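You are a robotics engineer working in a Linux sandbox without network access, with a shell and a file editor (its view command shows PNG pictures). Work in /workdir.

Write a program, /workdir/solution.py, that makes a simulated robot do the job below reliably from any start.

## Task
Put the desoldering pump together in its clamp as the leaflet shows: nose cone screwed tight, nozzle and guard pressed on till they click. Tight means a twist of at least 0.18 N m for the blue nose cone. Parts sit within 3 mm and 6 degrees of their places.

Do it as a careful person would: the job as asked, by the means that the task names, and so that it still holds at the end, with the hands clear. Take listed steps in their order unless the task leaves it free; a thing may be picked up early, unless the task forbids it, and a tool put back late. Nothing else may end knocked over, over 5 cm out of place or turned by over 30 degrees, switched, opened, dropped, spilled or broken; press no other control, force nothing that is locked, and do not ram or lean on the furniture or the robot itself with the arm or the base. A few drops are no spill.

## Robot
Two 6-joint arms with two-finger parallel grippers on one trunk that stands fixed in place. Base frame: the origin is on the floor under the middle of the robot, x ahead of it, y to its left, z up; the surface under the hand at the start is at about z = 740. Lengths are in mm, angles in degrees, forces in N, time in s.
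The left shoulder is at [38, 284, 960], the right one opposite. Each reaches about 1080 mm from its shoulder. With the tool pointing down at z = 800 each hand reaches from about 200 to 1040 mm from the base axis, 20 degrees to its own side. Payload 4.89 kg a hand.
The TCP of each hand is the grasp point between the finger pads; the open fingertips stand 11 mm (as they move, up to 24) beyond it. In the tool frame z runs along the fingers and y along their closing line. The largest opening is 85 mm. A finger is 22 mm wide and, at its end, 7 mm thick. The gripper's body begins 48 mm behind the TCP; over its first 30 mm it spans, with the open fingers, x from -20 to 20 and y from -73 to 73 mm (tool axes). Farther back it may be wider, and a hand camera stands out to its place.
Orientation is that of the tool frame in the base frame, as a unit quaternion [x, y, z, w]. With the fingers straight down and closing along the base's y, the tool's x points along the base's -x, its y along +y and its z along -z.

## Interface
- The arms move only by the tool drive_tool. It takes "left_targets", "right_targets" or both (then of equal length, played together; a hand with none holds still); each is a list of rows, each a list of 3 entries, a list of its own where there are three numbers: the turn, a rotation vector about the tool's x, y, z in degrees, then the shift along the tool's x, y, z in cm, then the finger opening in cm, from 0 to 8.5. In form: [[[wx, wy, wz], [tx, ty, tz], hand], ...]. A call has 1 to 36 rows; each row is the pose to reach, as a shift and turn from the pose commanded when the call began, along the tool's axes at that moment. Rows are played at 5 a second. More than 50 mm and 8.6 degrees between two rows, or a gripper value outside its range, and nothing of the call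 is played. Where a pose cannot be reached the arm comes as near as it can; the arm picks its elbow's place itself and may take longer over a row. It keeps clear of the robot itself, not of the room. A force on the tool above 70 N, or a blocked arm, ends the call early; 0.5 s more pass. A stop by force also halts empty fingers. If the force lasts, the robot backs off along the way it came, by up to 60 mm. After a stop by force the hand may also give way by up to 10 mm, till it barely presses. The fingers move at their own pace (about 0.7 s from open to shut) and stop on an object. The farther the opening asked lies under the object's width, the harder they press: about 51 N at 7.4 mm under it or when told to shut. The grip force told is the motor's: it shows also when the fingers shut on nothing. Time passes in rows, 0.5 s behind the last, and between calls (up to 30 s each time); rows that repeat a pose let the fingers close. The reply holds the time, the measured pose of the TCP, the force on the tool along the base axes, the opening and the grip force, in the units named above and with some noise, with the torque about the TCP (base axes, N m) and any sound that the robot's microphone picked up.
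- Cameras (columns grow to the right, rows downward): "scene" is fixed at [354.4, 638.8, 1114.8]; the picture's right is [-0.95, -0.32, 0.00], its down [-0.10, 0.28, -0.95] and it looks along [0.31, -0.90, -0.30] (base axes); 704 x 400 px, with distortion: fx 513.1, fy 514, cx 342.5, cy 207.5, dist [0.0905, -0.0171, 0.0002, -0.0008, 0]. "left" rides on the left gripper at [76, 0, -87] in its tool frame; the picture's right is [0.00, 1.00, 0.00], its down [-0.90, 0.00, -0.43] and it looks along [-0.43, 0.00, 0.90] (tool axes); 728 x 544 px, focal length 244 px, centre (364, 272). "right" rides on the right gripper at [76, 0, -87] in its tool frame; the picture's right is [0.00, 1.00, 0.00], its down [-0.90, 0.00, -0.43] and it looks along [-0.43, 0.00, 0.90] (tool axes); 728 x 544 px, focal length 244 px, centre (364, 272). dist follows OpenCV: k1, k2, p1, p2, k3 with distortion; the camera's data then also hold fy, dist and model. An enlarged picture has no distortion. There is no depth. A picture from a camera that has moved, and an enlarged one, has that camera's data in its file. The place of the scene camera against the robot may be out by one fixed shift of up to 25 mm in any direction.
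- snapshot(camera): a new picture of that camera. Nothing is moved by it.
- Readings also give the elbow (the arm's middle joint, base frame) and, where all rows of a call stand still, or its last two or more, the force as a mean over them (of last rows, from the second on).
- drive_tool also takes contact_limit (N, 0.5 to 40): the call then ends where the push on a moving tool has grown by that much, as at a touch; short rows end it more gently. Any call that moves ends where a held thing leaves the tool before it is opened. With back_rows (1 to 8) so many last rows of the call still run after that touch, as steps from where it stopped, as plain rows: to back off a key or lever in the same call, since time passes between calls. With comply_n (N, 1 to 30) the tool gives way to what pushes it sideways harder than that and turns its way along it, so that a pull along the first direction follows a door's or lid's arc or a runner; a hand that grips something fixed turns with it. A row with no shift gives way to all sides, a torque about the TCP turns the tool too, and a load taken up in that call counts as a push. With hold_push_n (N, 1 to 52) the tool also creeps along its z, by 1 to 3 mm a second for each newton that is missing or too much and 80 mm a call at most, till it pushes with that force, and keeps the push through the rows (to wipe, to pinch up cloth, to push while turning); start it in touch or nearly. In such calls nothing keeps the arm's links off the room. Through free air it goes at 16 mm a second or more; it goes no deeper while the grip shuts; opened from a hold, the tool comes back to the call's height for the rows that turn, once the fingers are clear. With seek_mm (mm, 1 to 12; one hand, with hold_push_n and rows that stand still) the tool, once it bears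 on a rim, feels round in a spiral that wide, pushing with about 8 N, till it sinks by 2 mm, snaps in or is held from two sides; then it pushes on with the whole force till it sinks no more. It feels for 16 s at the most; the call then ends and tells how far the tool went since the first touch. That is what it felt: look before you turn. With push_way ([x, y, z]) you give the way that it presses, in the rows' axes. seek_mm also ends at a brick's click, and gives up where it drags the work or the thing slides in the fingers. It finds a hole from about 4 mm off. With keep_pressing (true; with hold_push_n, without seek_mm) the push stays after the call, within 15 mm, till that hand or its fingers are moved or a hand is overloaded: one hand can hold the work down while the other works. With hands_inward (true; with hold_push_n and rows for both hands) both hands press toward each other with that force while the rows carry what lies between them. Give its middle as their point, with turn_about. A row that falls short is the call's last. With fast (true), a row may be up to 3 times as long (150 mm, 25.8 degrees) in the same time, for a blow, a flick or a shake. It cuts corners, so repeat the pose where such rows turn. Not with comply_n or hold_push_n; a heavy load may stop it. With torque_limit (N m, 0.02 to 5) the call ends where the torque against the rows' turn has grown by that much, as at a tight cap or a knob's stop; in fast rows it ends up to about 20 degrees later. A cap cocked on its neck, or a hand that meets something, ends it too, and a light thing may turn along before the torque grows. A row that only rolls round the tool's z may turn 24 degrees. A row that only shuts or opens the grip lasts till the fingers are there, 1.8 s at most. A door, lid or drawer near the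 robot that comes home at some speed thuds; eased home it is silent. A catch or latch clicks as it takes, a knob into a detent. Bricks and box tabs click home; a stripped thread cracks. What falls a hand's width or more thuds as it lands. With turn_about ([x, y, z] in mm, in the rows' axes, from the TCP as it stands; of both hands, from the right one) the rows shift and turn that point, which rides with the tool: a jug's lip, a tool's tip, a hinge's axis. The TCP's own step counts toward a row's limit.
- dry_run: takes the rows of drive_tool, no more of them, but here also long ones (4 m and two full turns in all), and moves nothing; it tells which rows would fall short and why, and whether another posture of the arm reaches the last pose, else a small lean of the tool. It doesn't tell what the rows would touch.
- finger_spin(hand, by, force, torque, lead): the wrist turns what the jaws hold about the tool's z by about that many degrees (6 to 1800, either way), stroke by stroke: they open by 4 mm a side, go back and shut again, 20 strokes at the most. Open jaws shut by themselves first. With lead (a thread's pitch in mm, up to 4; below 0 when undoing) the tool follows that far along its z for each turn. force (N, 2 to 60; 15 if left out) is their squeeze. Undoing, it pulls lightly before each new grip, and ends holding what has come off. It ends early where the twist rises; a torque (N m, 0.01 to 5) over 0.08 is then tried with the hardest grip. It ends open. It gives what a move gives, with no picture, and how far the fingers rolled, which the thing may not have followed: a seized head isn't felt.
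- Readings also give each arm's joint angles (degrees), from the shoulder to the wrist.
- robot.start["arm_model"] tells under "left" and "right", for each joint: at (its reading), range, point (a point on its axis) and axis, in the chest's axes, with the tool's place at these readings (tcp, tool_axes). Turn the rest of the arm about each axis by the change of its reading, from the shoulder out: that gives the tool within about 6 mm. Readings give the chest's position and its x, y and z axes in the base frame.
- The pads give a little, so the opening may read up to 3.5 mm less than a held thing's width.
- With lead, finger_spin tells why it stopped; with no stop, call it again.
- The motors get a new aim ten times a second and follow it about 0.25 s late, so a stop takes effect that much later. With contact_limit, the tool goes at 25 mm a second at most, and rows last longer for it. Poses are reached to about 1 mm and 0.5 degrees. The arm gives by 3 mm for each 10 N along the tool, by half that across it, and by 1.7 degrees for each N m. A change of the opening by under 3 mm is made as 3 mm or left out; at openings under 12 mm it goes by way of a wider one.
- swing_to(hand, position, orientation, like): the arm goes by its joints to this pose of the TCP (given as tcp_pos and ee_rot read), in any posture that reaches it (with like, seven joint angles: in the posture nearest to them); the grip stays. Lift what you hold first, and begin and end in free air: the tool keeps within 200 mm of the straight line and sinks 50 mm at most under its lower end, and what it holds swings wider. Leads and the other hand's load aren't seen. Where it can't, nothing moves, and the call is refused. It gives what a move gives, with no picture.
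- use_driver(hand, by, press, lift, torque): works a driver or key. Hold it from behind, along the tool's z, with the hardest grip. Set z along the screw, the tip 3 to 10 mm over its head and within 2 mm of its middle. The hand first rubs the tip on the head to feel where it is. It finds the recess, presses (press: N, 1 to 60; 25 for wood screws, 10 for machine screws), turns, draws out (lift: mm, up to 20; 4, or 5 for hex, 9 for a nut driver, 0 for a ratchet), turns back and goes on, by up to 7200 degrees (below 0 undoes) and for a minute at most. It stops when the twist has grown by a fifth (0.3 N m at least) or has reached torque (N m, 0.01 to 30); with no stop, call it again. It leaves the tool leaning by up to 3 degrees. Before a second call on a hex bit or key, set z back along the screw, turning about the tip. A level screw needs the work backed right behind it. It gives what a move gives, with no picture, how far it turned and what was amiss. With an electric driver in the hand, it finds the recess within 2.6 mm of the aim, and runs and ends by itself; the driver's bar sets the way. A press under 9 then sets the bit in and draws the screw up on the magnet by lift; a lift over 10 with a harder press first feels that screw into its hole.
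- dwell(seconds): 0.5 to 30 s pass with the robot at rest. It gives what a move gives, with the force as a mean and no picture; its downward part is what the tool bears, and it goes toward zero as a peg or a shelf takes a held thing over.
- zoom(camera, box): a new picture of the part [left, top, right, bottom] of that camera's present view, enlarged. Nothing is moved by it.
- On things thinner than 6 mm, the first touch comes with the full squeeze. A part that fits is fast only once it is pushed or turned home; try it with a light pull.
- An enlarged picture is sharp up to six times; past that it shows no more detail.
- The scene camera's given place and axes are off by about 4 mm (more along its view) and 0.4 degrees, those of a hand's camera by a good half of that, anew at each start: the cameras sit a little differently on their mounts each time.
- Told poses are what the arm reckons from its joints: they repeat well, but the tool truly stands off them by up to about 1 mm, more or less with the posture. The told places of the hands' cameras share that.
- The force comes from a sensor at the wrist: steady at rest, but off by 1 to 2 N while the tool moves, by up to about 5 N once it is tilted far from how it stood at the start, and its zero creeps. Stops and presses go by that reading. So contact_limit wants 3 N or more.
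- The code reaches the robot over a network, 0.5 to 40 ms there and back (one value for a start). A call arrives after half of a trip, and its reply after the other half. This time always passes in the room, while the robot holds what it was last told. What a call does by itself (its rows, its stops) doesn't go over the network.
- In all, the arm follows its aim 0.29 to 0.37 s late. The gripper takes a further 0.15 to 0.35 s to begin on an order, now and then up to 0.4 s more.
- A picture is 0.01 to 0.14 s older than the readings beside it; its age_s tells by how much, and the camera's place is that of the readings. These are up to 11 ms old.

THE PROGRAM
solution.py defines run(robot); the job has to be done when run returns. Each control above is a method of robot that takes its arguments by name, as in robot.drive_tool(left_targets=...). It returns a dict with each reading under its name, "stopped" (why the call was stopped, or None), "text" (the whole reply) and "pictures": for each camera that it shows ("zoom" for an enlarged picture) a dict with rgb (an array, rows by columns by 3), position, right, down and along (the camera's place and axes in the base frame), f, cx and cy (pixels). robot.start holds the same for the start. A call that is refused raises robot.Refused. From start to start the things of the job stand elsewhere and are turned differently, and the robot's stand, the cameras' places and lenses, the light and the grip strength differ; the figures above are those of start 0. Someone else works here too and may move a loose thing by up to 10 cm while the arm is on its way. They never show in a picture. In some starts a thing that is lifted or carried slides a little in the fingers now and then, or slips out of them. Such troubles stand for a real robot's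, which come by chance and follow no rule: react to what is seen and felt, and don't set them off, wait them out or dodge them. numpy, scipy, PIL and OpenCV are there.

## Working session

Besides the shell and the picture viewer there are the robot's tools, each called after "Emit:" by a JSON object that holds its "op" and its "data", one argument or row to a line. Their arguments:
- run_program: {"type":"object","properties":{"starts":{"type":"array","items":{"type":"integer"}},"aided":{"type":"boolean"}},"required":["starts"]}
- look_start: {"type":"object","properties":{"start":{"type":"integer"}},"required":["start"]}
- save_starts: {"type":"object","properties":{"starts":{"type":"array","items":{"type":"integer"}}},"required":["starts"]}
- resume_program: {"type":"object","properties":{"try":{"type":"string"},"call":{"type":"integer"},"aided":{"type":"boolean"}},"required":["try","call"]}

Start 0 reads:
t: 0.0
left_tcp_pos: [651.6, 187.9, 1037.8]
left_ee_rot: [0.0, 1.0, 0.0, 0.001]
left_ft_force: [0.0, 0.0, 0.0]
left_torque: [0.0, 0.0, 0.0]
left_opening: 85.3
left_gripper_force: 0.0
left_joint angles: [9.2, 18.9, 0.0, 83.2, 102.2, 90.0, 9.2]
left_elbow: [195.0, 391.0, 1361.9]
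right_tcp_pos: [542.3, -301.4, 1076.3]
right_ee_rot: [0.0, 1.0, 0.0, 0.001]
right_ft_force: [0.0, 0.0, 0.0]
right_torque: [0.0, 0.0, 0.0]
right_opening: 85.3
right_gripper_force: 0.1
right_joint angles: [-1.8, -1.1, 0.0, 100.9, 99.8, 90.0, -1.8]
right_elbow: [52.0, -413.0, 1384.9]
chest position: [-0.1, -0.1, 959.9]
chest axes: [[1.0, 0.0, 0.0], [0.0, 1.0, 0.0], [0.0, 0.0, 1.0]]
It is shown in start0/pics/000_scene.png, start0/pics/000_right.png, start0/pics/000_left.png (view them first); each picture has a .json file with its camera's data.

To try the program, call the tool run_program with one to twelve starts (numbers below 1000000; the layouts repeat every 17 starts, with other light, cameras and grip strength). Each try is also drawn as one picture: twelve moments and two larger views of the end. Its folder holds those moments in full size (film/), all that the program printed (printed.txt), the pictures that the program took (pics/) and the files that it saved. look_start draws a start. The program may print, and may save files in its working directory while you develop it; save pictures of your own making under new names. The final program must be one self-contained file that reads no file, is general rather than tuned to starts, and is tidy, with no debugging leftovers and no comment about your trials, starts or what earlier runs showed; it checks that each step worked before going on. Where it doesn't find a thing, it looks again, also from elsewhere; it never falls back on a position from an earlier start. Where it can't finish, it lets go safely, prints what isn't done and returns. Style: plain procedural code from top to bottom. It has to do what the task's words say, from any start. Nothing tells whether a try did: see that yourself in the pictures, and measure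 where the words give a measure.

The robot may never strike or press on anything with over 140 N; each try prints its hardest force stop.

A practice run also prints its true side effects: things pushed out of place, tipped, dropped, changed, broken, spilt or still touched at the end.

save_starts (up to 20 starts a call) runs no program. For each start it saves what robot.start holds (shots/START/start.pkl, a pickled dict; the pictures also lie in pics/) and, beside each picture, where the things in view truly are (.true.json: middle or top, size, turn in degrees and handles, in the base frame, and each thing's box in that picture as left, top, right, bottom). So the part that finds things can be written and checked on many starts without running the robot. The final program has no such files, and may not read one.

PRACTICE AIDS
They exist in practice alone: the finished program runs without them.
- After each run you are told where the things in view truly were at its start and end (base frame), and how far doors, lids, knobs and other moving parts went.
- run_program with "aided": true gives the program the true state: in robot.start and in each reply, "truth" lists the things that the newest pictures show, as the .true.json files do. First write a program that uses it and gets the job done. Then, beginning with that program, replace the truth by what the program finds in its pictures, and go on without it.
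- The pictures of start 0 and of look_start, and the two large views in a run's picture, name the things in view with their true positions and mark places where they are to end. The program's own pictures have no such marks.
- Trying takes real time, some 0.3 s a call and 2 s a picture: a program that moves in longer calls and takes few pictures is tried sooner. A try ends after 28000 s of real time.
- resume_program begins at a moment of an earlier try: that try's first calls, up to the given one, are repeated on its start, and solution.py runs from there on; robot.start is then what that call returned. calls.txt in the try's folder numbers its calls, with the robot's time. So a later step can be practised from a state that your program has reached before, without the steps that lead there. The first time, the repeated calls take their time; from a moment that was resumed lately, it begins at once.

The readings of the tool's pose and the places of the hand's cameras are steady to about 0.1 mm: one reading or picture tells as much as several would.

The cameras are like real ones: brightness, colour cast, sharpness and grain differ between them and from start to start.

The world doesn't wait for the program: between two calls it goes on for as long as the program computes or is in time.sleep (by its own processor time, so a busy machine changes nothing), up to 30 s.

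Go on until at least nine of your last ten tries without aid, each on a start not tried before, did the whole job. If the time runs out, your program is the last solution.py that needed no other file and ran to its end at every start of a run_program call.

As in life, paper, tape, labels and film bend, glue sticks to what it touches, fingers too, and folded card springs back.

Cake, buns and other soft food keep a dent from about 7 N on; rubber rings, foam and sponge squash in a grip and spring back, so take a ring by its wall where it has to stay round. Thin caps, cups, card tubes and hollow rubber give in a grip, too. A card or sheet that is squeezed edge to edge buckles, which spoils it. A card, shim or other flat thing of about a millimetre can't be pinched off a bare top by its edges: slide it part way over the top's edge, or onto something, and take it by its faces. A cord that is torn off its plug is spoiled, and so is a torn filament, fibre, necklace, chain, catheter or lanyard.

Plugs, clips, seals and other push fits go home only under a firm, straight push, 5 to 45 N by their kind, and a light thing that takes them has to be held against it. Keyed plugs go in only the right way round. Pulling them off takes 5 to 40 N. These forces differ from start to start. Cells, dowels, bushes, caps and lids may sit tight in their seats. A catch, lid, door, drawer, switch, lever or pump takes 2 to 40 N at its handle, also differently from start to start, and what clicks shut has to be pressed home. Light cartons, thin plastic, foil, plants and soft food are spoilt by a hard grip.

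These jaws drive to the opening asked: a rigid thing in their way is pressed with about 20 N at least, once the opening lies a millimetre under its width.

```bash
cd /workdir; ls -laR . | head -50; for f in start0/pics/*.json; do echo $f; cat $f; echo; done; nproc; free -g; python3 -c "import cv2, numpy, scipy; print(cv2.__version__, numpy.__version__, scipy.__version__)"
```

```text
.:
total 16
drwxr-xr-x  4 agent agent 4096 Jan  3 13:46 .
drwxr-xr-x 22 root  root  4096 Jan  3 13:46 ..
drwxr-xr-x  2 agent agent 4096 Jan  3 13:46 pics
drwxr-xr-x  3 agent agent 4096 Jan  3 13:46 start0

./pics:
total 8
drwxr-xr-x 2 agent agent 4096 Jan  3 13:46 .
drwxr-xr-x 4 agent agent 4096 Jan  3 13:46 ..

./start0:
total 12
drwxr-xr-x 3 agent agent 4096 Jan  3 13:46 .
drwxr-xr-x 4 agent agent 4096 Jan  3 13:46 ..
drwxr-xr-x 2 agent agent 4096 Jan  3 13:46 pics

./start0/pics:
total 1436
drwxr-xr-x 2 agent agent   4096 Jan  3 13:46 .
drwxr-xr-x 3 agent agent   4096 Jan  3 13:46 ..
-rw-r--r-- 1 agent agent    194 Jan  1  1970 000_left.json
-rw-r--r-- 1 agent agent 450845 Jan  1  1970 000_left.png
-rw-r--r-- 1 agent agent    194 Jan  1  1970 000_right.json
-rw-r--r-- 1 agent agent 555413 Jan  1  1970 000_right.png
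-rw-r--r-- 1 agent agent    276 Jan  1  1970 000_scene.json
-rw-r--r-- 1 agent agent 434610 Jan  1  1970 000_scene.png
start0/pics/000_left.json
{"position": [576.5, 188.8, 1124.6], "right": [0.0014, 1.0, 0.0005], "down": [0.9025, -0.0015, 0.4307], "along": [0.4307, -0.0001, -0.9025], "f": 244.1, "cx": 364.0, "cy": 272.0, "age_s": 0.027}
start0/pics/000_right.json
{"position": [466.2, -301.6, 1161.9], "right": [0.002, 1.0, 0.0001], "down": [0.9027, -0.0019, 0.4305], "along": [0.4305, -0.0007, -0.9027], "f": 244.1, "cx": 364.0, "cy": 272.0, "age_s": 0.045}
start0/pics/000_scene.json
{"position": [354.4, 638.8, 1114.8], "right": [-0.9458, -0.3248, 0.0], "down": [-0.0971, 0.2829, -0.9542], "along": [0.3099, -0.9025, -0.2991], "f": 513.1, "cx": 342.5, "cy": 207.5, "fy": 514.0, "dist": [0.0905, -0.0171, 0.0002, -0.0008, 0], "model": "radial", "age_s": 0.089}
2
               total        used        free      shared  buff/cache   available
Mem:               3           0           3           0           0           3
Swap:              0           0           0
4.12.0 2.3.5 1.16.1
```

View /workdir/start0/pics/000_scene.png

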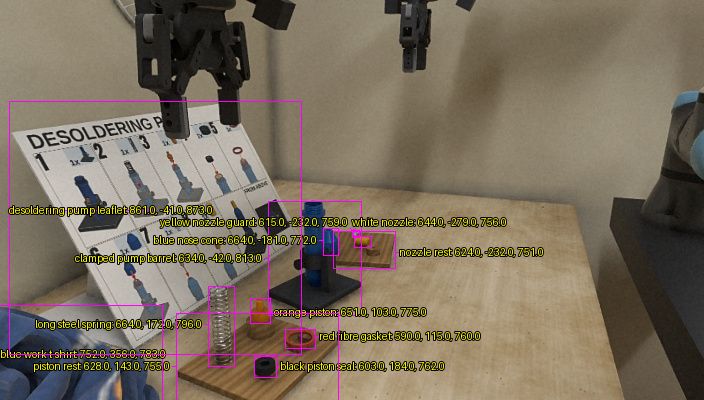

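View /workdir/start0/pics/000_left.png

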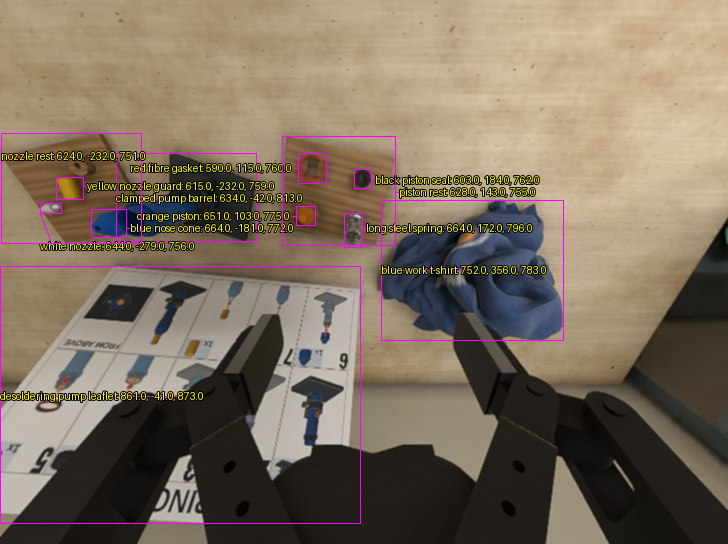

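View /workdir/start0/pics/000_right.png

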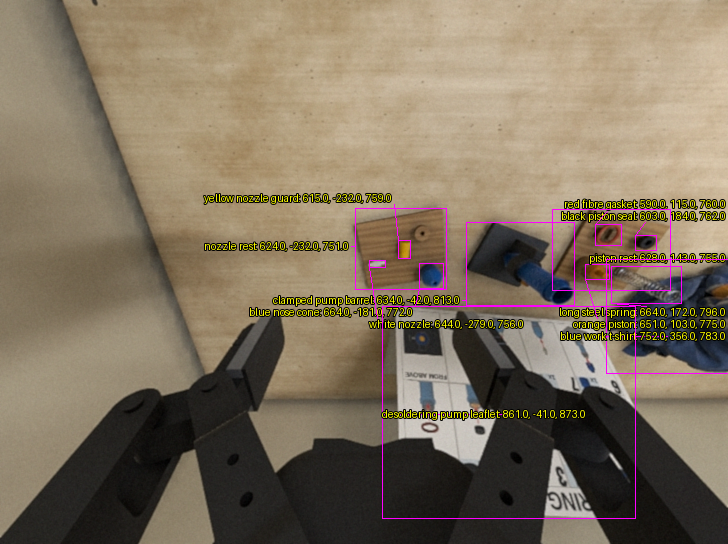

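Emit:
{"op": "save_starts", "data": {
  "starts": [0,1,2,3,4,5,6,7,8,9,10,11,12,13,14,15,16]
}}

```text
shots/0: start.pkl, pics/000_scene.true.json, pics/000_right.true.json, pics/000_left.true.json
shots/1: start.pkl, pics/000_scene.true.json, pics/000_right.true.json, pics/000_left.true.json
shots/2: start.pkl, pics/000_scene.true.json, pics/000_right.true.json, pics/000_left.true.json
shots/3: start.pkl, pics/000_scene.true.json, pics/000_right.true.json, pics/000_left.true.json
shots/4: start.pkl, pics/000_scene.true.json, pics/000_right.true.json, pics/000_left.true.json
shots/5: start.pkl, pics/000_scene.true.json, pics/000_right.true.json, pics/000_left.true.json
shots/6: start.pkl, pics/000_scene.true.json, pics/000_right.true.json, pics/000_left.true.json
shots/7: start.pkl, pics/000_scene.true.json, pics/000_right.true.json, pics/000_left.true.json
shots/8: start.pkl, pics/000_scene.true.json, pics/000_right.true.json, pics/000_left.true.json
shots/9: start.pkl, pics/000_scene.true.json, pics/000_right.true.json, pics/000_left.true.json
shots/10: start.pkl, pics/000_scene.true.json, pics/000_right.true.json, pics/000_left.true.json
shots/11: start.pkl, pics/000_scene.true.json, pics/000_right.true.json, pics/000_left.true.json
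shots/12: start.pkl, pics/000_scene.true.json, pics/000_right.true.json, pics/000_left.true.json
shots/13: start.pkl, pics/000_scene.true.json, pics/000_right.true.json, pics/000_left.true.json
shots/14: start.pkl, pics/000_scene.true.json, pics/000_right.true.json, pics/000_left.true.json
shots/15: start.pkl, pics/000_scene.true.json, pics/000_right.true.json, pics/000_left.true.json
shots/16: start.pkl, pics/000_scene.true.json, pics/000_right.true.json, pics/000_left.true.json
```

```bash
cd /workdir; ls shots/0 shots/0/pics; cat shots/0/pics/000_scene.true.json; echo; python3 -c "
import pickle
s=pickle.load(open('shots/0/start.pkl','rb'))
for k,v in s.items():
    if k=='pictures':
        for c,p in v.items(): print(c,{a:(b if a!='rgb' else b.shape) for a,b in p.items()})
    else: print(k,':',v)
"
```

```text
shots/0:
pics
start.pkl

shots/0/pics:
000_left.json
000_left.png
000_left.true.json
000_right.json
000_right.png
000_right.true.json
000_scene.json
000_scene.png
000_scene.true.json
{"time_s": 0.0, "things": [{"name": "clamped pump barrel", "centre": [634.0, -42.0, 813.0], "size": [116.0, 96.0, 147.0], "yaw": 70.0, "tilt": 0, "foot_top_z": [740.0, 887.0], "box": [268, 201, 361, 315]}, {"name": "long steel spring", "centre": [664.0, 172.0, 796.0], "size": [22.0, 21.0, 93.0], "yaw": -101.0, "tilt": 0, "foot_top_z": [750.0, 843.0], "box": [208, 286, 234, 366]}, {"name": "orange piston", "centre": [651.0, 103.0, 775.0], "size": [24.0, 24.0, 46.0], "yaw": -101.0, "tilt": 0, "foot_top_z": [752.0, 798.0], "box": [250, 298, 270, 323]}, {"name": "black piston seal", "centre": [603.0, 184.0, 762.0], "size": [24.0, 24.0, 9.0], "yaw": -101.0, "tilt": 0, "foot_top_z": [758.0, 767.0], "box": [254, 356, 276, 377]}, {"name": "red fibre gasket", "centre": [590.0, 115.0, 760.0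], "size": [37.0, 37.0, 4.0], "yaw": -101.0, "tilt": 0, "foot_top_z": [758.0, 762.0], "box": [285, 329, 315, 348]}, {"name": "blue nose cone", "centre": [664.0, -181.0, 772.0], "size": [37.0, 37.0, 44.0], "yaw": -33.0, "tilt": 0, "foot_top_z": [750.0, 794.0], "box": [323, 228, 338, 255]}, {"name": "white nozzle", "centre": [644.0, -279.0, 756.0], "size": [12.0, 12.0, 30.0], "yaw": -169.0, "tilt": 90, "foot_top_z": [748.0, 764.0], "box": [352, 230, 359, 237]}, {"name": "yellow nozzle guard", "centre": [615.0, -232.0, 759.0], "size": [18.0, 18.0, 27.0], "yaw": 86.0, "tilt": 90, "foot_top_z": [748.0, 770.0], "box": [354, 236, 371, 247]}, {"name": "piston rest", "centre": [628.0, 143.0, 755.0], "size": [150.0, 130.0, 30.0], "yaw": -101.0, "tilt": 0, "foot_top_z": [740.0, 770.0], "box": [176, 313, 338, 415]}, {"name": "blue work t-shirt", "centre": [752.0, 356.0, 783.0], "corners": [[641.0, 448.0, 742.0], [740.0, 223.0, 773.0], [880.0, 302.0, 745.0], [758.0, 498.0, 743.0]], "top_z": 898.0, "own_corners": [[870.0, 289.0, 742.0], [758.0, 358.0, 741.0], [783.0, 487.0, 741.0], [761.0, 245.0, 741.0]], "lies_open": 0.14, "neck": [635.0, 389.0, 743.0], "box": [-40, 305, 162, 424]}, {"name": "nozzle rest", "centre": [624.0, -232.0, 751.0], "size": [150.0, 130.0, 22.0], "yaw": -80.0, "tilt": 0, "foot_top_z": [740.0, 762.0], "box": [333, 231, 395, 268]}, {"name": "desoldering pump leaflet", "centre": [861.0, -41.0, 873.0], "size": [420.0, 193.0, 265.0], "yaw": -96.0, "tilt": 0, "foot_top_z": [740.0, 1005.0], "box": [9, 101, 301, 354]}]}
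stopped : None
text : t: 0.0
left_tcp_pos: [651.6, 187.9, 1037.8]
left_ee_rot: [0.0, 1.0, 0.0, 0.001]
left_ft_force: [0.0, 0.0, 0.0]
left_torque: [0.0, 0.0, 0.0]
left_opening: 85.3
left_gripper_force: 0.0
left_joint angles: [9.2, 18.9, 0.0, 83.2, 102.2, 90.0, 9.2]
left_elbow: [195.0, 391.0, 1361.9]
right_tcp_pos: [542.3, -301.4, 1076.3]
right_ee_rot: [0.0, 1.0, 0.0, 0.001]
right_ft_force: [0.0, 0.0, 0.0]
right_torque: [0.0, 0.0, 0.0]
right_opening: 85.3
right_gripper_force: 0.1
right_joint angles: [-1.8, -1.1, 0.0, 100.9, 99.8, 90.0, -1.8]
right_elbow: [52.0, -413.0, 1384.9]
chest position: [-0.1, -0.1, 959.9]
chest axes: [[1.0, 0.0, 0.0], [0.0, 1.0, 0.0], [0.0, 0.0, 1.0]]
t : 0.0
left_tcp_pos : [651.6, 187.9, 1037.8]
left_ee_rot : [0.0, 1.0, 0.0, 0.001]
left_ft_force : [0.0, 0.0, 0.0]
left_torque : [0.0, 0.0, 0.0]
left_opening : 85.3
left_gripper_force : 0.0
left_joint angles : [9.2, 18.9, 0.0, 83.2, 102.2, 90.0, 9.2]
left_elbow : [195.0, 391.0, 1361.9]
right_tcp_pos : [542.3, -301.4, 1076.3]
right_ee_rot : [0.0, 1.0, 0.0, 0.001]
right_ft_force : [0.0, 0.0, 0.0]
right_torque : [0.0, 0.0, 0.0]
right_opening : 85.3
right_gripper_force : 0.1
right_joint angles : [-1.8, -1.1, 0.0, 100.9, 99.8, 90.0, -1.8]
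right_elbow : [52.0, -413.0, 1384.9]
chest position : [-0.1, -0.1, 959.9]
chest axes : [[1.0, 0.0, 0.0], [0.0, 1.0, 0.0], [0.0, 0.0, 1.0]]
scene {'position': array([ 354.4,  638.8, 1114.8]), 'right': array([-0.9458, -0.3248,  0.    ]), 'down': array([-0.0971,  0.2829, -0.9542]), 'along': array([ 0.3099, -0.9025, -0.2991]), 'f': 513.1, 'cx': 342.5, 'cy': 207.5, 'fy': 514.0, 'dist': array([ 0.0905, -0.0171,  0.0002, -0.0008,  0.    ]), 'model': 'radial', 'age_s': 0.089, 'rgb': (400, 704, 3)}
right {'position': array([ 466.2, -301.6, 1161.9]), 'right': array([2.e-03, 1.e+00, 1.e-04]), 'down': array([ 0.9027, -0.0019,  0.4305]), 'along': array([ 4.305e-01, -7.000e-04, -9.027e-01]), 'f': 244.1, 'cx': 364.0, 'cy': 272.0, 'age_s': 0.045, 'rgb': (544, 728, 3)}
left {'position': array([ 576.5,  188.8, 1124.6]), 'right': array([1.4e-03, 1.0e+00, 5.0e-04]), 'down': array([ 0.9025, -0.0015,  0.4307]), 'along': array([ 4.307e-01, -1.000e-04, -9.025e-01]), 'f': 244.1, 'cx': 364.0, 'cy': 272.0, 'age_s': 0.027, 'rgb': (544, 728, 3)}
arm_model : {'left': {'at': [9.25, 18.92, 0.0, 83.21, 102.17, 90.02, 9.23], 'range': [[-170.0, 170.0], [-95.0, 112.0], [0.0, 0.0], [2.0, 164.0], [-66.0, 273.0], [-170.0, 170.0], [-175.0, 175.0]], 'point': [[60.0, 420.0, 0.0], [37.8, 283.8, 0.0], [37.8, 283.8, 0.0], [194.9, 391.0, 402.0], [573.1, 329.4, 319.7], [552.7, 204.0, 319.7], [651.5, 188.0, 219.8]], 'axis': [[0.0, 0.0, -1.0], [0.1607, 0.987, 0.0], [0.0, 0.0, 0.0], [0.1607, 0.987, 0.0], [-0.1607, -0.987, 0.0], [0.987, -0.1607, 0.0009], [-0.001, -0.0002, 1.0]], 'slides': [False, False, False, False, False, False, False], 'tcp': [651.7, 188.0, 77.8], 'tool_axes': [[-1.0, 0.0002, -0.001], [0.0002, 1.0, 0.0002], [0.001, 0.0002, -1.0]]}, 'right': {'at': [-1.82, -1.12, 0.0, 100.9, 99.84, 90.0, -1.8], 'range':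 [[-170.0, 170.0], [-95.0, 112.0], [0.0, 0.0], [2.0, 164.0], [-66.0, 273.0], [-170.0, 170.0], [-175.0, 175.0]], 'point': [[60.0, -420.0, 0.0], [64.4, -282.1, 0.0], [64.4, -282.1, 0.0], [52.0, -412.7, 424.9], [438.1, -425.0, 358.3], [442.1, -298.1, 358.3], [542.1, -301.3, 258.4]], 'axis': [[0.0, 0.0, 1.0], [0.0318, 0.9995, 0.0], [0.0, 0.0, 0.0], [0.0318, 0.9995, 0.0], [-0.0318, -0.9995, 0.0], [-0.9995, 0.0318, -0.001], [0.001, -0.0001, -1.0]], 'slides': [False, False, False, False, False, False, False], 'tcp': [542.3, -301.3, 116.4], 'tool_axes': [[-1.0, 0.0005, -0.001], [0.0005, 1.0, -0.0001], [0.001, -0.0001, -1.0]]}}
```

```bash
cd /workdir; cat > tab.py <<'E'
import json,pickle
for i in range(17):
    th={}
    for c in ['scene','left','right']:
        for t in json.load(open(f'shots/{i}/pics/000_{c}.true.json'))['things']: th[t['name']]=t
    s=pickle.load(open(f'shots/{i}/start.pkl','rb'))
    print('==',i,s['left_tcp_pos'],s['right_tcp_pos'],s['left_ee_rot'],s['scene']['position'], s['left']['f'], s['right']['f'], s['left']['rgb'].shape,s['chest position'])
    for n,t in sorted(th.items()):
        print('   %-28s'%n,t['centre'],t.get('size'),t.get('yaw'),t.get('tilt'),t.get('foot_top_z'))
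E
python3 tab.py
```

```text
Traceback (most recent call last):
  File "/workdir/tab.py", line 7, in <module>
    print('==',i,s['left_tcp_pos'],s['right_tcp_pos'],s['left_ee_rot'],s['scene']['position'], s['left']['f'], s['right']['f'], s['left']['rgb'].shape,s['chest position'])
                                                                       ~^^^^^^^^^
KeyError: 'scene'
```

```bash
cd /workdir; sed -i "s/s\['scene'\]/s['pictures']['scene']/; s/s\['left'\]/s['pictures']['left']/g; s/s\['right'\]/s['pictures']['right']/g" tab.py; python3 tab.py
```

```text
== 0 [651.6, 187.9, 1037.8] [542.3, -301.4, 1076.3] [0.0, 1.0, 0.0, 0.001] [ 354.4  638.8 1114.8] 244.1 244.1 (544, 728, 3) [-0.1, -0.1, 959.9]
   black piston seal            [603.0, 184.0, 762.0] [24.0, 24.0, 9.0] -101.0 0 [758.0, 767.0]
   blue nose cone               [664.0, -181.0, 772.0] [37.0, 37.0, 44.0] -33.0 0 [750.0, 794.0]
   blue work t-shirt            [752.0, 356.0, 783.0] None None None None
   clamped pump barrel          [634.0, -42.0, 813.0] [116.0, 96.0, 147.0] 70.0 0 [740.0, 887.0]
   desoldering pump leaflet     [861.0, -41.0, 873.0] [420.0, 193.0, 265.0] -96.0 0 [740.0, 1005.0]
   long steel spring            [664.0, 172.0, 796.0] [22.0, 21.0, 93.0] -101.0 0 [750.0, 843.0]
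   nozzle rest                  [624.0, -232.0, 751.0] [150.0, 130.0, 22.0] -80.0 0 [740.0, 762.0]
   orange piston                [651.0, 103.0, 775.0] [24.0, 24.0, 46.0] -101.0 0 [752.0, 798.0]
   piston rest                  [628.0, 143.0, 755.0] [150.0, 130.0, 30.0] -101.0 0 [740.0, 770.0]
   red fibre gasket             [590.0, 115.0, 760.0] [37.0, 37.0, 4.0] -101.0 0 [758.0, 762.0]
   white nozzle                 [644.0, -279.0, 756.0] [12.0, 12.0, 30.0] -169.0 90 [748.0, 764.0]
   yellow nozzle guard          [615.0, -232.0, 759.0] [18.0, 18.0, 27.0] 86.0 90 [748.0, 770.0]
== 1 [635.2, 254.1, 1098.6] [579.1, -235.8, 1069.8] [0.0, 1.0, 0.0, 0.0] [  15.8  764.2 1485.6] 244.1 244.1 (544, 728, 3) [0.1, 0.1, 960.0]
   black piston seal            [636.0, 223.0, 762.0] [24.0, 24.0, 9.0] -97.0 0 [758.0, 767.0]
   blue nose cone               [705.0, -200.0, 772.0] [37.0, 37.0, 44.0] 74.0 0 [750.0, 794.0]
   blue work t-shirt            [778.0, 412.0, 783.0] None None None None
   clamped pump barrel          [631.0, -16.0, 813.0] [116.0, 96.0, 147.0] -98.0 0 [740.0, 887.0]
   long steel spring            [697.0, 215.0, 796.0] [22.0, 21.0, 93.0] -97.0 0 [750.0, 843.0]
   nozzle rest                  [664.0, -183.0, 751.0] [150.0, 130.0, 22.0] -92.0 0 [740.0, 762.0]
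   orange piston                [689.0, 145.0, 775.0] [24.0, 24.0, 46.0] -97.0 0 [752.0, 798.0]
   piston rest                  [663.0, 184.0, 755.0] [150.0, 130.0, 30.0] -97.0 0 [740.0, 770.0]
   red fibre gasket             [627.0, 153.0, 760.0] [37.0, 37.0, 4.0] -97.0 0 [758.0, 762.0]
   white nozzle                 [653.0, -153.0, 756.0] [12.0, 12.0, 30.0] -22.0 90 [748.0, 764.0]
   yellow nozzle guard          [631.0, -217.0, 763.0] [18.0, 18.0, 27.0] -92.0 0 [750.0, 777.0]
== 2 [695.2, 347.1, 1029.6] [593.7, -131.6, 1083.0] [0.0, 1.0, 0.0, 0.0] [ 417.4  172.1 1614.3] 244.1 244.1 (544, 728, 3) [0.0, -0.1, 960.1]
   black piston seal            [655.0, 279.0, 762.0] [24.0, 24.0, 9.0] -82.0 0 [758.0, 767.0]
   blue nose cone               [743.0, -136.0, 772.0] [37.0, 37.0, 44.0] 141.0 0 [750.0, 794.0]
   blue work t-shirt            [755.0, 493.0, 783.0] None None None None
   clamped pump barrel          [712.0, 88.0, 813.0] [116.0, 96.0, 147.0] -72.0 0 [740.0, 887.0]
   desoldering pump leaflet     [941.0, 99.0, 873.0] [420.0, 193.0, 265.0] -85.0 0 [740.0, 1005.0]
   long steel spring            [716.0, 288.0, 796.0] [22.0, 21.0, 93.0] -82.0 0 [750.0, 843.0]
   nozzle rest                  [757.0, -112.0, 751.0] [150.0, 130.0, 22.0] -83.0 0 [740.0, 762.0]
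   orange piston                [727.0, 219.0, 775.0] [24.0, 24.0, 46.0] -82.0 0 [752.0, 798.0]
   piston rest                  [692.0, 249.0, 755.0] [150.0, 130.0, 30.0] -82.0 0 [740.0, 770.0]
   red fibre gasket             [665.0, 209.0, 760.0] [37.0, 37.0, 4.0] -82.0 0 [758.0, 762.0]
   white nozzle                 [761.0, -68.0, 756.0] [12.0, 12.0, 30.0] -123.0 90 [748.0, 764.0]
   yellow nozzle guard          [795.0, -58.0, 759.0] [18.0, 18.0, 27.0] -150.0 90 [747.0, 771.0]
== 3 [535.6, 302.4, 1018.3] [557.2, -235.6, 1021.0] [-0.001, 1.0, 0.0, 0.001] [ 428.5  169.  1650.6] 244.1 244.1 (544, 728, 3) [0.1, 0.1, 960.1]
   black piston seal            [638.0, 221.0, 762.0] [24.0, 24.0, 9.0] -85.0 0 [758.0, 767.0]
   blue nose cone               [724.0, -206.0, 772.0] [37.0, 37.0, 44.0] -88.0 0 [750.0, 794.0]
   blue work t-shirt            [790.0, 405.0, 783.0] None None None None
   clamped pump barrel          [662.0, -14.0, 813.0] [116.0, 96.0, 147.0] 127.0 0 [740.0, 887.0]
   long steel spring            [700.0, 226.0, 796.0] [22.0, 21.0, 93.0] -85.0 0 [750.0, 843.0]
   nozzle rest                  [696.0, -207.0, 751.0] [150.0, 130.0, 22.0] -88.0 0 [740.0, 762.0]
   orange piston                [706.0, 156.0, 775.0] [24.0, 24.0, 46.0] -85.0 0 [752.0, 798.0]
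   piston rest                  [673.0, 188.0, 755.0] [150.0, 130.0, 30.0] -85.0 0 [740.0, 770.0]
   red fibre gasket             [644.0, 151.0, 760.0] [37.0, 37.0, 4.0] -85.0 0 [758.0, 762.0]
   white nozzle                 [663.0, -174.0, 769.0] [12.0, 12.0, 30.0] -88.0 0 [754.0, 784.0]
   yellow nozzle guard          [731.0, -162.0, 759.0] [18.0, 18.0, 27.0] -84.0 90 [750.0, 768.0]
== 4 [599.5, 126.0, 1101.0] [546.5, -317.4, 1062.5] [-0.001, 1.0, 0.0, 0.0] [ 192.5  -38.9 1951.5] 244.1 244.1 (544, 728, 3) [0.1, 0.2, 959.9]
   black piston seal            [683.0, 133.0, 762.0] [24.0, 24.0, 9.0] -94.0 0 [758.0, 767.0]
   blue nose cone               [672.0, -312.0, 772.0] [37.0, 37.0, 44.0] 81.0 0 [750.0, 794.0]
   clamped pump barrel          [633.0, -99.0, 813.0] [116.0, 96.0, 147.0] -97.0 0 [740.0, 887.0]
   long steel spring            [745.0, 129.0, 796.0] [22.0, 21.0, 93.0] -94.0 0 [750.0, 843.0]
   nozzle rest                  [660.0, -288.0, 751.0] [150.0, 130.0, 22.0] -104.0 0 [740.0, 762.0]
   orange piston                [740.0, 59.0, 775.0] [24.0, 24.0, 46.0] -94.0 0 [752.0, 798.0]
   piston rest                  [713.0, 96.0, 755.0] [150.0, 130.0, 30.0] -94.0 0 [740.0, 770.0]
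   red fibre gasket             [678.0, 64.0, 760.0] [37.0, 37.0, 4.0] -94.0 0 [758.0, 762.0]
   white nozzle                 [638.0, -247.0, 769.0] [12.0, 12.0, 30.0] -104.0 0 [754.0, 784.0]
   yellow nozzle guard          [621.0, -315.0, 763.0] [18.0, 18.0, 27.0] -104.0 0 [750.0, 777.0]
== 5 [531.3, 294.3, 1005.5] [529.9, -183.2, 1015.8] [0.0, 1.0, 0.0, -0.001] [ 456.6 -130.4 1646.5] 244.1 244.1 (544, 728, 3) [0.0, -0.0, 960.0]
   black piston seal            [600.0, 279.0, 762.0] [24.0, 24.0, 9.0] -82.0 0 [758.0, 767.0]
   blue nose cone               [744.0, -83.0, 772.0] [37.0, 37.0, 44.0] -163.0 0 [750.0, 794.0]
   blue work t-shirt            [729.0, 498.0, 783.0] None None None None
   clamped pump barrel          [648.0, 63.0, 813.0] [116.0, 96.0, 147.0] 169.0 0 [740.0, 887.0]
   desoldering pump leaflet     [909.0, 122.0, 873.0] [420.0, 193.0, 265.0] -85.0 0 [740.0, 1005.0]
   long steel spring            [661.0, 287.0, 796.0] [22.0, 21.0, 93.0] -82.0 0 [750.0, 843.0]
   nozzle rest                  [706.0, -127.0, 751.0] [150.0, 130.0, 22.0] -78.0 0 [740.0, 762.0]
   orange piston                [671.0, 218.0, 775.0] [24.0, 24.0, 46.0] -82.0 0 [752.0, 798.0]
   piston rest                  [636.0, 248.0, 755.0] [150.0, 130.0, 30.0] -82.0 0 [740.0, 770.0]
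   red fibre gasket             [609.0, 209.0, 760.0] [37.0, 37.0, 4.0] -82.0 0 [758.0, 762.0]
   white nozzle                 [751.0, -148.0, 756.0] [12.0, 12.0, 30.0] 145.0 90 [748.0, 764.0]
   yellow nozzle guard          [691.0, -144.0, 759.0] [18.0, 18.0, 27.0] -9.0 90 [747.0, 771.0]
== 6 [595.9, 327.2, 1020.7] [612.1, -166.1, 1043.9] [0.0, 1.0, 0.0, 0.0] [ 549.    19.3 1692.5] 244.1 244.1 (544, 728, 3) [-0.1, -0.1, 960.0]
   black piston seal            [718.0, 248.0, 762.0] [24.0, 24.0, 9.0] -77.0 0 [758.0, 767.0]
   blue nose cone               [881.0, -148.0, 772.0] [37.0, 37.0, 44.0] -94.0 0 [750.0, 794.0]
   blue work t-shirt            [822.0, 462.0, 783.0] None None None None
   clamped pump barrel          [812.0, 49.0, 813.0] [116.0, 96.0, 147.0] -6.0 0 [740.0, 887.0]
   long steel spring            [778.0, 262.0, 796.0] [22.0, 21.0, 93.0] -77.0 0 [750.0, 843.0]
   nozzle rest                  [853.0, -147.0, 751.0] [150.0, 130.0, 22.0] -94.0 0 [740.0, 762.0]
   orange piston                [794.0, 194.0, 775.0] [24.0, 24.0, 46.0] -77.0 0 [752.0, 798.0]
   piston rest                  [757.0, 221.0, 755.0] [150.0, 130.0, 30.0] -77.0 0 [740.0, 770.0]
   red fibre gasket             [733.0, 180.0, 760.0] [37.0, 37.0, 4.0] -77.0 0 [758.0, 762.0]
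   white nozzle                 [803.0, -184.0, 756.0] [12.0, 12.0, 30.0] -18.0 90 [748.0, 764.0]
   yellow nozzle guard          [825.0, -146.0, 759.0] [18.0, 18.0, 27.0] 19.0 90 [748.0, 769.0]
== 7 [537.8, 308.2, 1020.9] [577.0, -210.5, 1084.3] [-0.002, 1.0, 0.0, -0.001] [ 212.7  402.7 1535.4] 244.1 244.1 (544, 728, 3) [0.0, -0.1, 960.0]
   black piston seal            [596.0, 226.0, 762.0] [24.0, 24.0, 9.0] -97.0 0 [758.0, 767.0]
   blue nose cone               [641.0, -230.0, 772.0] [37.0, 37.0, 44.0] -112.0 0 [750.0, 794.0]
   blue work t-shirt            [762.0, 399.0, 783.0] None None None None
   clamped pump barrel          [610.0, -6.0, 813.0] [116.0, 96.0, 147.0] 156.0 0 [740.0, 887.0]
   desoldering pump leaflet     [858.0, -65.0, 873.0] [420.0, 193.0, 265.0] -88.0 0 [740.0, 1005.0]
   long steel spring            [657.0, 218.0, 796.0] [22.0, 21.0, 93.0] -97.0 0 [750.0, 843.0]
   nozzle rest                  [623.0, -198.0, 751.0] [150.0, 130.0, 22.0] -95.0 0 [740.0, 762.0]
   orange piston                [648.0, 149.0, 775.0] [24.0, 24.0, 46.0] -97.0 0 [752.0, 798.0]
   piston rest                  [623.0, 187.0, 755.0] [150.0, 130.0, 30.0] -97.0 0 [740.0, 770.0]
   red fibre gasket             [587.0, 157.0, 760.0] [37.0, 37.0, 4.0] -97.0 0 [758.0, 762.0]
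   white nozzle                 [583.0, -143.0, 756.0] [12.0, 12.0, 30.0] -31.0 90 [748.0, 764.0]
   yellow nozzle guard          [588.0, -230.0, 763.0] [18.0, 18.0, 27.0] -95.0 0 [750.0, 777.0]
== 8 [610.1, 275.6, 1059.6] [684.3, -357.1, 1031.1] [0.0, 1.0, 0.0, 0.0] [ 474.1 -128.  1678.3] 244.1 244.1 (544, 728, 3) [0.0, 0.1, 960.0]
   black piston seal            [684.0, 148.0, 762.0] [24.0, 24.0, 9.0] -86.0 0 [758.0, 767.0]
   blue nose cone               [718.0, -283.0, 772.0] [37.0, 37.0, 44.0] -32.0 0 [750.0, 794.0]
   blue work t-shirt            [870.0, 327.0, 783.0] None None None None
   clamped pump barrel          [676.0, -88.0, 813.0] [116.0, 96.0, 147.0] -95.0 0 [740.0, 887.0]
   long steel spring            [746.0, 153.0, 796.0] [22.0, 21.0, 93.0] -86.0 0 [750.0, 843.0]
   nozzle rest                  [693.0, -287.0, 751.0] [150.0, 130.0, 22.0] -133.0 0 [740.0, 762.0]
   orange piston                [722.0, 147.0, 762.0] [24.0, 24.0, 46.0] 28.0 90 [748.0, 776.0]
   piston rest                  [719.0, 115.0, 755.0] [150.0, 130.0, 30.0] -86.0 0 [740.0, 770.0]
   red fibre gasket             [689.0, 78.0, 760.0] [37.0, 37.0, 4.0] -86.0 0 [758.0, 762.0]
   white nozzle                 [694.0, -240.0, 769.0] [12.0, 12.0, 30.0] -133.0 0 [754.0, 784.0]
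   yellow nozzle guard          [646.0, -290.0, 763.0] [18.0, 18.0, 27.0] -133.0 0 [750.0, 777.0]
== 9 [597.2, 419.6, 1042.8] [549.6, -109.6, 1008.7] [0.0, 1.0, 0.0, 0.0] [ 422.   168.5 1670.8] 244.1 244.1 (544, 728, 3) [-0.0, -0.1, 960.0]
   black piston seal            [587.0, 326.0, 762.0] [24.0, 24.0, 9.0] -84.0 0 [758.0, 767.0]
   blue nose cone               [679.0, -108.0, 772.0] [37.0, 37.0, 44.0] 110.0 0 [750.0, 794.0]
   blue work t-shirt            [722.0, 535.0, 783.0] None None None None
   clamped pump barrel          [626.0, 98.0, 813.0] [116.0, 96.0, 147.0] -147.0 0 [740.0, 887.0]
   long steel spring            [649.0, 333.0, 796.0] [22.0, 21.0, 93.0] -84.0 0 [750.0, 843.0]
   nozzle rest                  [679.0, -62.0, 751.0] [150.0, 130.0, 22.0] -83.0 0 [740.0, 762.0]
   orange piston                [694.0, 187.0, 752.0] [24.0, 24.0, 46.0] -160.0 77 [731.0, 774.0]
   piston rest                  [623.0, 295.0, 755.0] [150.0, 130.0, 30.0] -84.0 0 [740.0, 770.0]
   red fibre gasket             [595.0, 256.0, 760.0] [37.0, 37.0, 4.0] -84.0 0 [758.0, 762.0]
   white nozzle                 [667.0, -57.0, 756.0] [12.0, 12.0, 30.0] 13.0 90 [748.0, 764.0]
   yellow nozzle guard          [672.0, -19.0, 759.0] [18.0, 18.0, 27.0] -164.0 90 [748.0, 770.0]
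== 10 [593.9, 211.1, 1002.2] [532.8, -275.0, 1071.7] [-0.001, 1.0, 0.0, 0.0] [ 385.7 -134.4 1629.7] 244.1 244.1 (544, 728, 3) [-0.1, 0.1, 960.0]
   black piston seal            [705.0, 185.0, 762.0] [24.0, 24.0, 9.0] -93.0 0 [758.0, 767.0]
   blue nose cone               [738.0, -235.0, 772.0] [37.0, 37.0, 44.0] -114.0 0 [750.0, 794.0]
   blue work t-shirt            [865.0, 369.0, 783.0] None None None None
   clamped pump barrel          [730.0, -19.0, 813.0] [116.0, 96.0, 147.0] 78.0 0 [740.0, 887.0]
   long steel spring            [767.0, 182.0, 796.0] [22.0, 21.0, 93.0] -93.0 0 [750.0, 843.0]
   nozzle rest                  [713.0, -224.0, 751.0] [150.0, 130.0, 22.0] -114.0 0 [740.0, 762.0]
   orange piston                [763.0, 112.0, 775.0] [24.0, 24.0, 46.0] -93.0 0 [752.0, 798.0]
   piston rest                  [735.0, 148.0, 755.0] [150.0, 130.0, 30.0] -93.0 0 [740.0, 770.0]
   red fibre gasket             [701.0, 115.0, 760.0] [37.0, 37.0, 4.0] -93.0 0 [758.0, 762.0]
   white nozzle                 [716.0, -176.0, 756.0] [12.0, 12.0, 30.0] 22.0 90 [750.0, 762.0]
   yellow nozzle guard          [671.0, -201.0, 759.0] [18.0, 18.0, 27.0] 36.0 90 [750.0, 768.0]
== 11 [671.0, 316.9, 1054.6] [675.5, -296.5, 1059.4] [0.0, 1.0, 0.0, 0.001] [ 296.3 -567.6 1136.9] 244.1 244.1 (544, 728, 3) [0.0, -0.2, 960.0]
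   black piston seal            [764.0, 202.0, 762.0] [24.0, 24.0, 9.0] -85.0 0 [758.0, 767.0]
   blue nose cone               [887.0, -142.0, 772.0] [37.0, 37.0, 44.0] -93.0 0 [750.0, 794.0]
   blue work t-shirt            [876.0, 401.0, 783.0] None None None None
   clamped pump barrel          [817.0, -31.0, 813.0] [116.0, 96.0, 147.0] -17.0 0 [740.0, 887.0]
   long steel spring            [826.0, 207.0, 796.0] [22.0, 21.0, 93.0] -85.0 0 [750.0, 843.0]
   nozzle rest                  [852.0, -200.0, 751.0] [150.0, 130.0, 22.0] -80.0 0 [740.0, 762.0]
   orange piston                [832.0, 137.0, 775.0] [24.0, 24.0, 46.0] -85.0 0 [752.0, 798.0]
   piston rest                  [799.0, 170.0, 755.0] [150.0, 130.0, 30.0] -85.0 0 [740.0, 770.0]
   red fibre gasket             [770.0, 132.0, 760.0] [37.0, 37.0, 4.0] -85.0 0 [758.0, 762.0]
   white nozzle                 [850.0, -174.0, 756.0] [12.0, 12.0, 30.0] 122.0 90 [750.0, 762.0]
   yellow nozzle guard          [810.0, -234.0, 759.0] [18.0, 18.0, 27.0] 1.0 90 [750.0, 768.0]
== 12 [567.0, 185.3, 1106.6] [559.6, -234.2, 1014.7] [0.0, 1.0, 0.0, 0.0] [ 478.2   69.  1656.7] 244.1 244.1 (544, 728, 3) [-0.0, -0.0, 960.0]
   black piston seal            [682.0, 164.0, 762.0] [24.0, 24.0, 9.0] -101.0 0 [758.0, 767.0]
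   blue nose cone               [656.0, -238.0, 772.0] [37.0, 37.0, 44.0] 10.0 0 [750.0, 794.0]
   clamped pump barrel          [641.0, -72.0, 813.0] [116.0, 96.0, 147.0] -155.0 0 [740.0, 887.0]
   desoldering pump leaflet     [910.0, -107.0, 873.0] [420.0, 193.0, 265.0] -113.0 0 [740.0, 1005.0]
   long steel spring            [743.0, 152.0, 796.0] [22.0, 21.0, 93.0] -101.0 0 [750.0, 843.0]
   nozzle rest                  [629.0, -247.0, 751.0] [150.0, 130.0, 22.0] -94.0 0 [740.0, 762.0]
   orange piston                [730.0, 83.0, 775.0] [24.0, 24.0, 46.0] -101.0 0 [752.0, 798.0]
   piston rest                  [707.0, 123.0, 755.0] [150.0, 130.0, 30.0] -101.0 0 [740.0, 770.0]
   red fibre gasket             [669.0, 95.0, 760.0] [37.0, 37.0, 4.0] -101.0 0 [758.0, 762.0]
   white nozzle                 [612.0, -235.0, 756.0] [12.0, 12.0, 30.0] 49.0 90 [748.0, 764.0]
   yellow nozzle guard          [661.0, -287.0, 759.0] [18.0, 18.0, 27.0] 124.0 90 [750.0, 768.0]
== 13 [564.1, 222.7, 1004.7] [670.2, -273.0, 1047.2] [0.0, 1.0, 0.0, 0.0] [ 628.2  -19.5 1692.5] 244.1 244.1 (544, 728, 3) [-0.0, 0.2, 960.0]
   black piston seal            [855.0, 205.0, 762.0] [24.0, 24.0, 9.0] -95.0 0 [758.0, 767.0]
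   blue nose cone               [914.0, -179.0, 772.0] [37.0, 37.0, 44.0] -165.0 0 [750.0, 794.0]
   clamped pump barrel          [846.0, -21.0, 813.0] [116.0, 96.0, 147.0] 42.0 0 [740.0, 887.0]
   long steel spring            [917.0, 200.0, 796.0] [22.0, 21.0, 93.0] -95.0 0 [750.0, 843.0]
   nozzle rest                  [873.0, -217.0, 751.0] [150.0, 130.0, 22.0] -91.0 0 [740.0, 762.0]
   orange piston                [922.0, 162.0, 773.0] [24.0, 24.0, 46.0] -11.0 0 [750.0, 796.0]
   piston rest                  [884.0, 167.0, 755.0] [150.0, 130.0, 30.0] -95.0 0 [740.0, 770.0]
   red fibre gasket             [849.0, 135.0, 760.0] [37.0, 37.0, 4.0] -95.0 0 [758.0, 762.0]
   white nozzle                 [835.0, -164.0, 756.0] [12.0, 12.0, 30.0] -58.0 90 [748.0, 764.0]
   yellow nozzle guard          [827.0, -221.0, 759.0] [18.0, 18.0, 27.0] -8.0 90 [750.0, 768.0]
== 14 [652.7, 339.4, 1068.6] [527.5, -190.0, 1097.4] [0.0, 1.0, 0.0, 0.0] [ 657.6 -503.2 1541. ] 244.1 244.1 (544, 728, 3) [-0.0, 0.1, 960.1]
   black piston seal            [748.0, 176.0, 762.0] [24.0, 24.0, 9.0] -79.0 0 [758.0, 767.0]
   blue nose cone               [877.0, -222.0, 772.0] [37.0, 37.0, 44.0] -110.0 0 [750.0, 794.0]
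   blue work t-shirt            [857.0, 396.0, 783.0] None None None None
   clamped pump barrel          [801.0, -18.0, 813.0] [116.0, 96.0, 147.0] -155.0 0 [740.0, 887.0]
   long steel spring            [809.0, 188.0, 796.0] [22.0, 21.0, 93.0] -79.0 0 [750.0, 843.0]
   orange piston                [857.0, 35.0, 752.0] [24.0, 24.0, 46.0] 24.0 90 [738.0, 766.0]
   piston rest                  [786.0, 148.0, 755.0] [150.0, 130.0, 30.0] -79.0 0 [740.0, 770.0]
   red fibre gasket             [762.0, 108.0, 760.0] [37.0, 37.0, 4.0] -79.0 0 [758.0, 762.0]
   white nozzle                 [836.0, -130.0, 756.0] [12.0, 12.0, 30.0] 15.0 90 [748.0, 764.0]
   yellow nozzle guard          [826.0, -192.0, 759.0] [18.0, 18.0, 27.0] -127.0 90 [748.0, 770.0]
== 15 [590.4, 246.5, 1062.2] [636.0, -305.0, 1056.6] [0.0, 1.0, 0.0, 0.0] [ 490.   -71.3 1655.1] 244.1 244.1 (544, 728, 3) [0.0, -0.1, 959.9]
   black piston seal            [684.0, 220.0, 762.0] [24.0, 24.0, 9.0] -81.0 0 [758.0, 767.0]
   blue nose cone               [827.0, -225.0, 772.0] [37.0, 37.0, 44.0] -59.0 0 [750.0, 794.0]
   blue work t-shirt            [824.0, 421.0, 783.0] None None None None
   clamped pump barrel          [764.0, -19.0, 813.0] [116.0, 96.0, 147.0] 25.0 0 [740.0, 887.0]
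   long steel spring            [745.0, 230.0, 796.0] [22.0, 21.0, 93.0] -81.0 0 [750.0, 843.0]
   nozzle rest                  [798.0, -184.0, 751.0] [150.0, 130.0, 22.0] -73.0 0 [740.0, 762.0]
   orange piston                [756.0, 161.0, 775.0] [24.0, 24.0, 46.0] -81.0 0 [752.0, 798.0]
   piston rest                  [721.0, 191.0, 755.0] [150.0, 130.0, 30.0] -81.0 0 [740.0, 770.0]
   red fibre gasket             [695.0, 151.0, 760.0] [37.0, 37.0, 4.0] -81.0 0 [758.0, 762.0]
   white nozzle                 [757.0, -160.0, 769.0] [12.0, 12.0, 30.0] -73.0 0 [754.0, 784.0]
   yellow nozzle guard          [778.0, -227.0, 763.0] [18.0, 18.0, 27.0] -73.0 0 [750.0, 777.0]
== 16 [549.8, 110.5, 1108.0] [612.7, -319.1, 1093.2] [0.0, 1.0, -0.001, 0.001] [ 469.6 -120.2 1662.1] 244.1 244.1 (544, 728, 3) [-0.1, -0.2, 959.9]
   black piston seal            [773.0, 100.0, 762.0] [24.0, 24.0, 9.0] -101.0 0 [758.0, 767.0]
   blue nose cone               [725.0, -250.0, 772.0] [37.0, 37.0, 44.0] -137.0 0 [750.0, 794.0]
   clamped pump barrel          [694.0, -140.0, 813.0] [116.0, 96.0, 147.0] 2.0 0 [740.0, 887.0]
   desoldering pump leaflet     [951.0, -206.0, 873.0] [420.0, 193.0, 265.0] -95.0 0 [740.0, 1005.0]
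   long steel spring            [833.0, 88.0, 796.0] [22.0, 21.0, 93.0] -101.0 0 [750.0, 843.0]
   nozzle rest                  [706.0, -298.0, 751.0] [150.0, 130.0, 22.0] -101.0 0 [740.0, 762.0]
   orange piston                [820.0, 19.0, 775.0] [24.0, 24.0, 46.0] -101.0 0 [752.0, 798.0]
   piston rest                  [797.0, 60.0, 755.0] [150.0, 130.0, 30.0] -101.0 0 [740.0, 770.0]
   red fibre gasket             [759.0, 32.0, 760.0] [37.0, 37.0, 4.0] -101.0 0 [758.0, 762.0]
   white nozzle                 [672.0, -338.0, 756.0] [12.0, 12.0, 30.0] 16.0 90 [748.0, 764.0]
   yellow nozzle guard          [669.0, -294.0, 759.0] [18.0, 18.0, 27.0] -23.0 90 [748.0, 770.0]
```

```bash
cd /workdir; cat > mont.py <<'E'
import sys,cv2,numpy as np
def montage(files,cols,out,scale=1.0,labels=True):
    ims=[cv2.imread(f) if isinstance(f,str) else f for f in files]
    ims=[cv2.resize(i,None,fx=scale,fy=scale,interpolation=cv2.INTER_AREA if scale<1 else cv2.INTER_CUBIC) for i in ims]
    h=max(i.shape[0] for i in ims); w=max(i.shape[1] for i in ims)
    rows=(len(ims)+cols-1)//cols
    M=np.zeros((rows*h,cols*w,3),np.uint8)
    for k,i in enumerate(ims):
        r,c=divmod(k,cols); M[r*h:r*h+i.shape[0],c*w:c*w+i.shape[1]]=i
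        if labels and isinstance(files[k],str): cv2.putText(M,files[k][-32:],(c*w+3,r*h+14),0,0.45,(0,255,255),1)
    cv2.imwrite(out,M)
if __name__=='__main__':
    montage(sys.argv[4:],int(sys.argv[2]),sys.argv[1],float(sys.argv[3]))
E
mkdir -p v; python3 mont.py v/a.png 3 0.85 $(for i in 1 2 3 4 5 6 7 8 9; do echo shots/$i/pics/000_scene.png; done); python3 mont.py v/b.png 3 0.85 $(for i in 10 11 12 13 14 15 16; do echo shots/$i/pics/000_scene.png; done)
```

```text
(no output)
```

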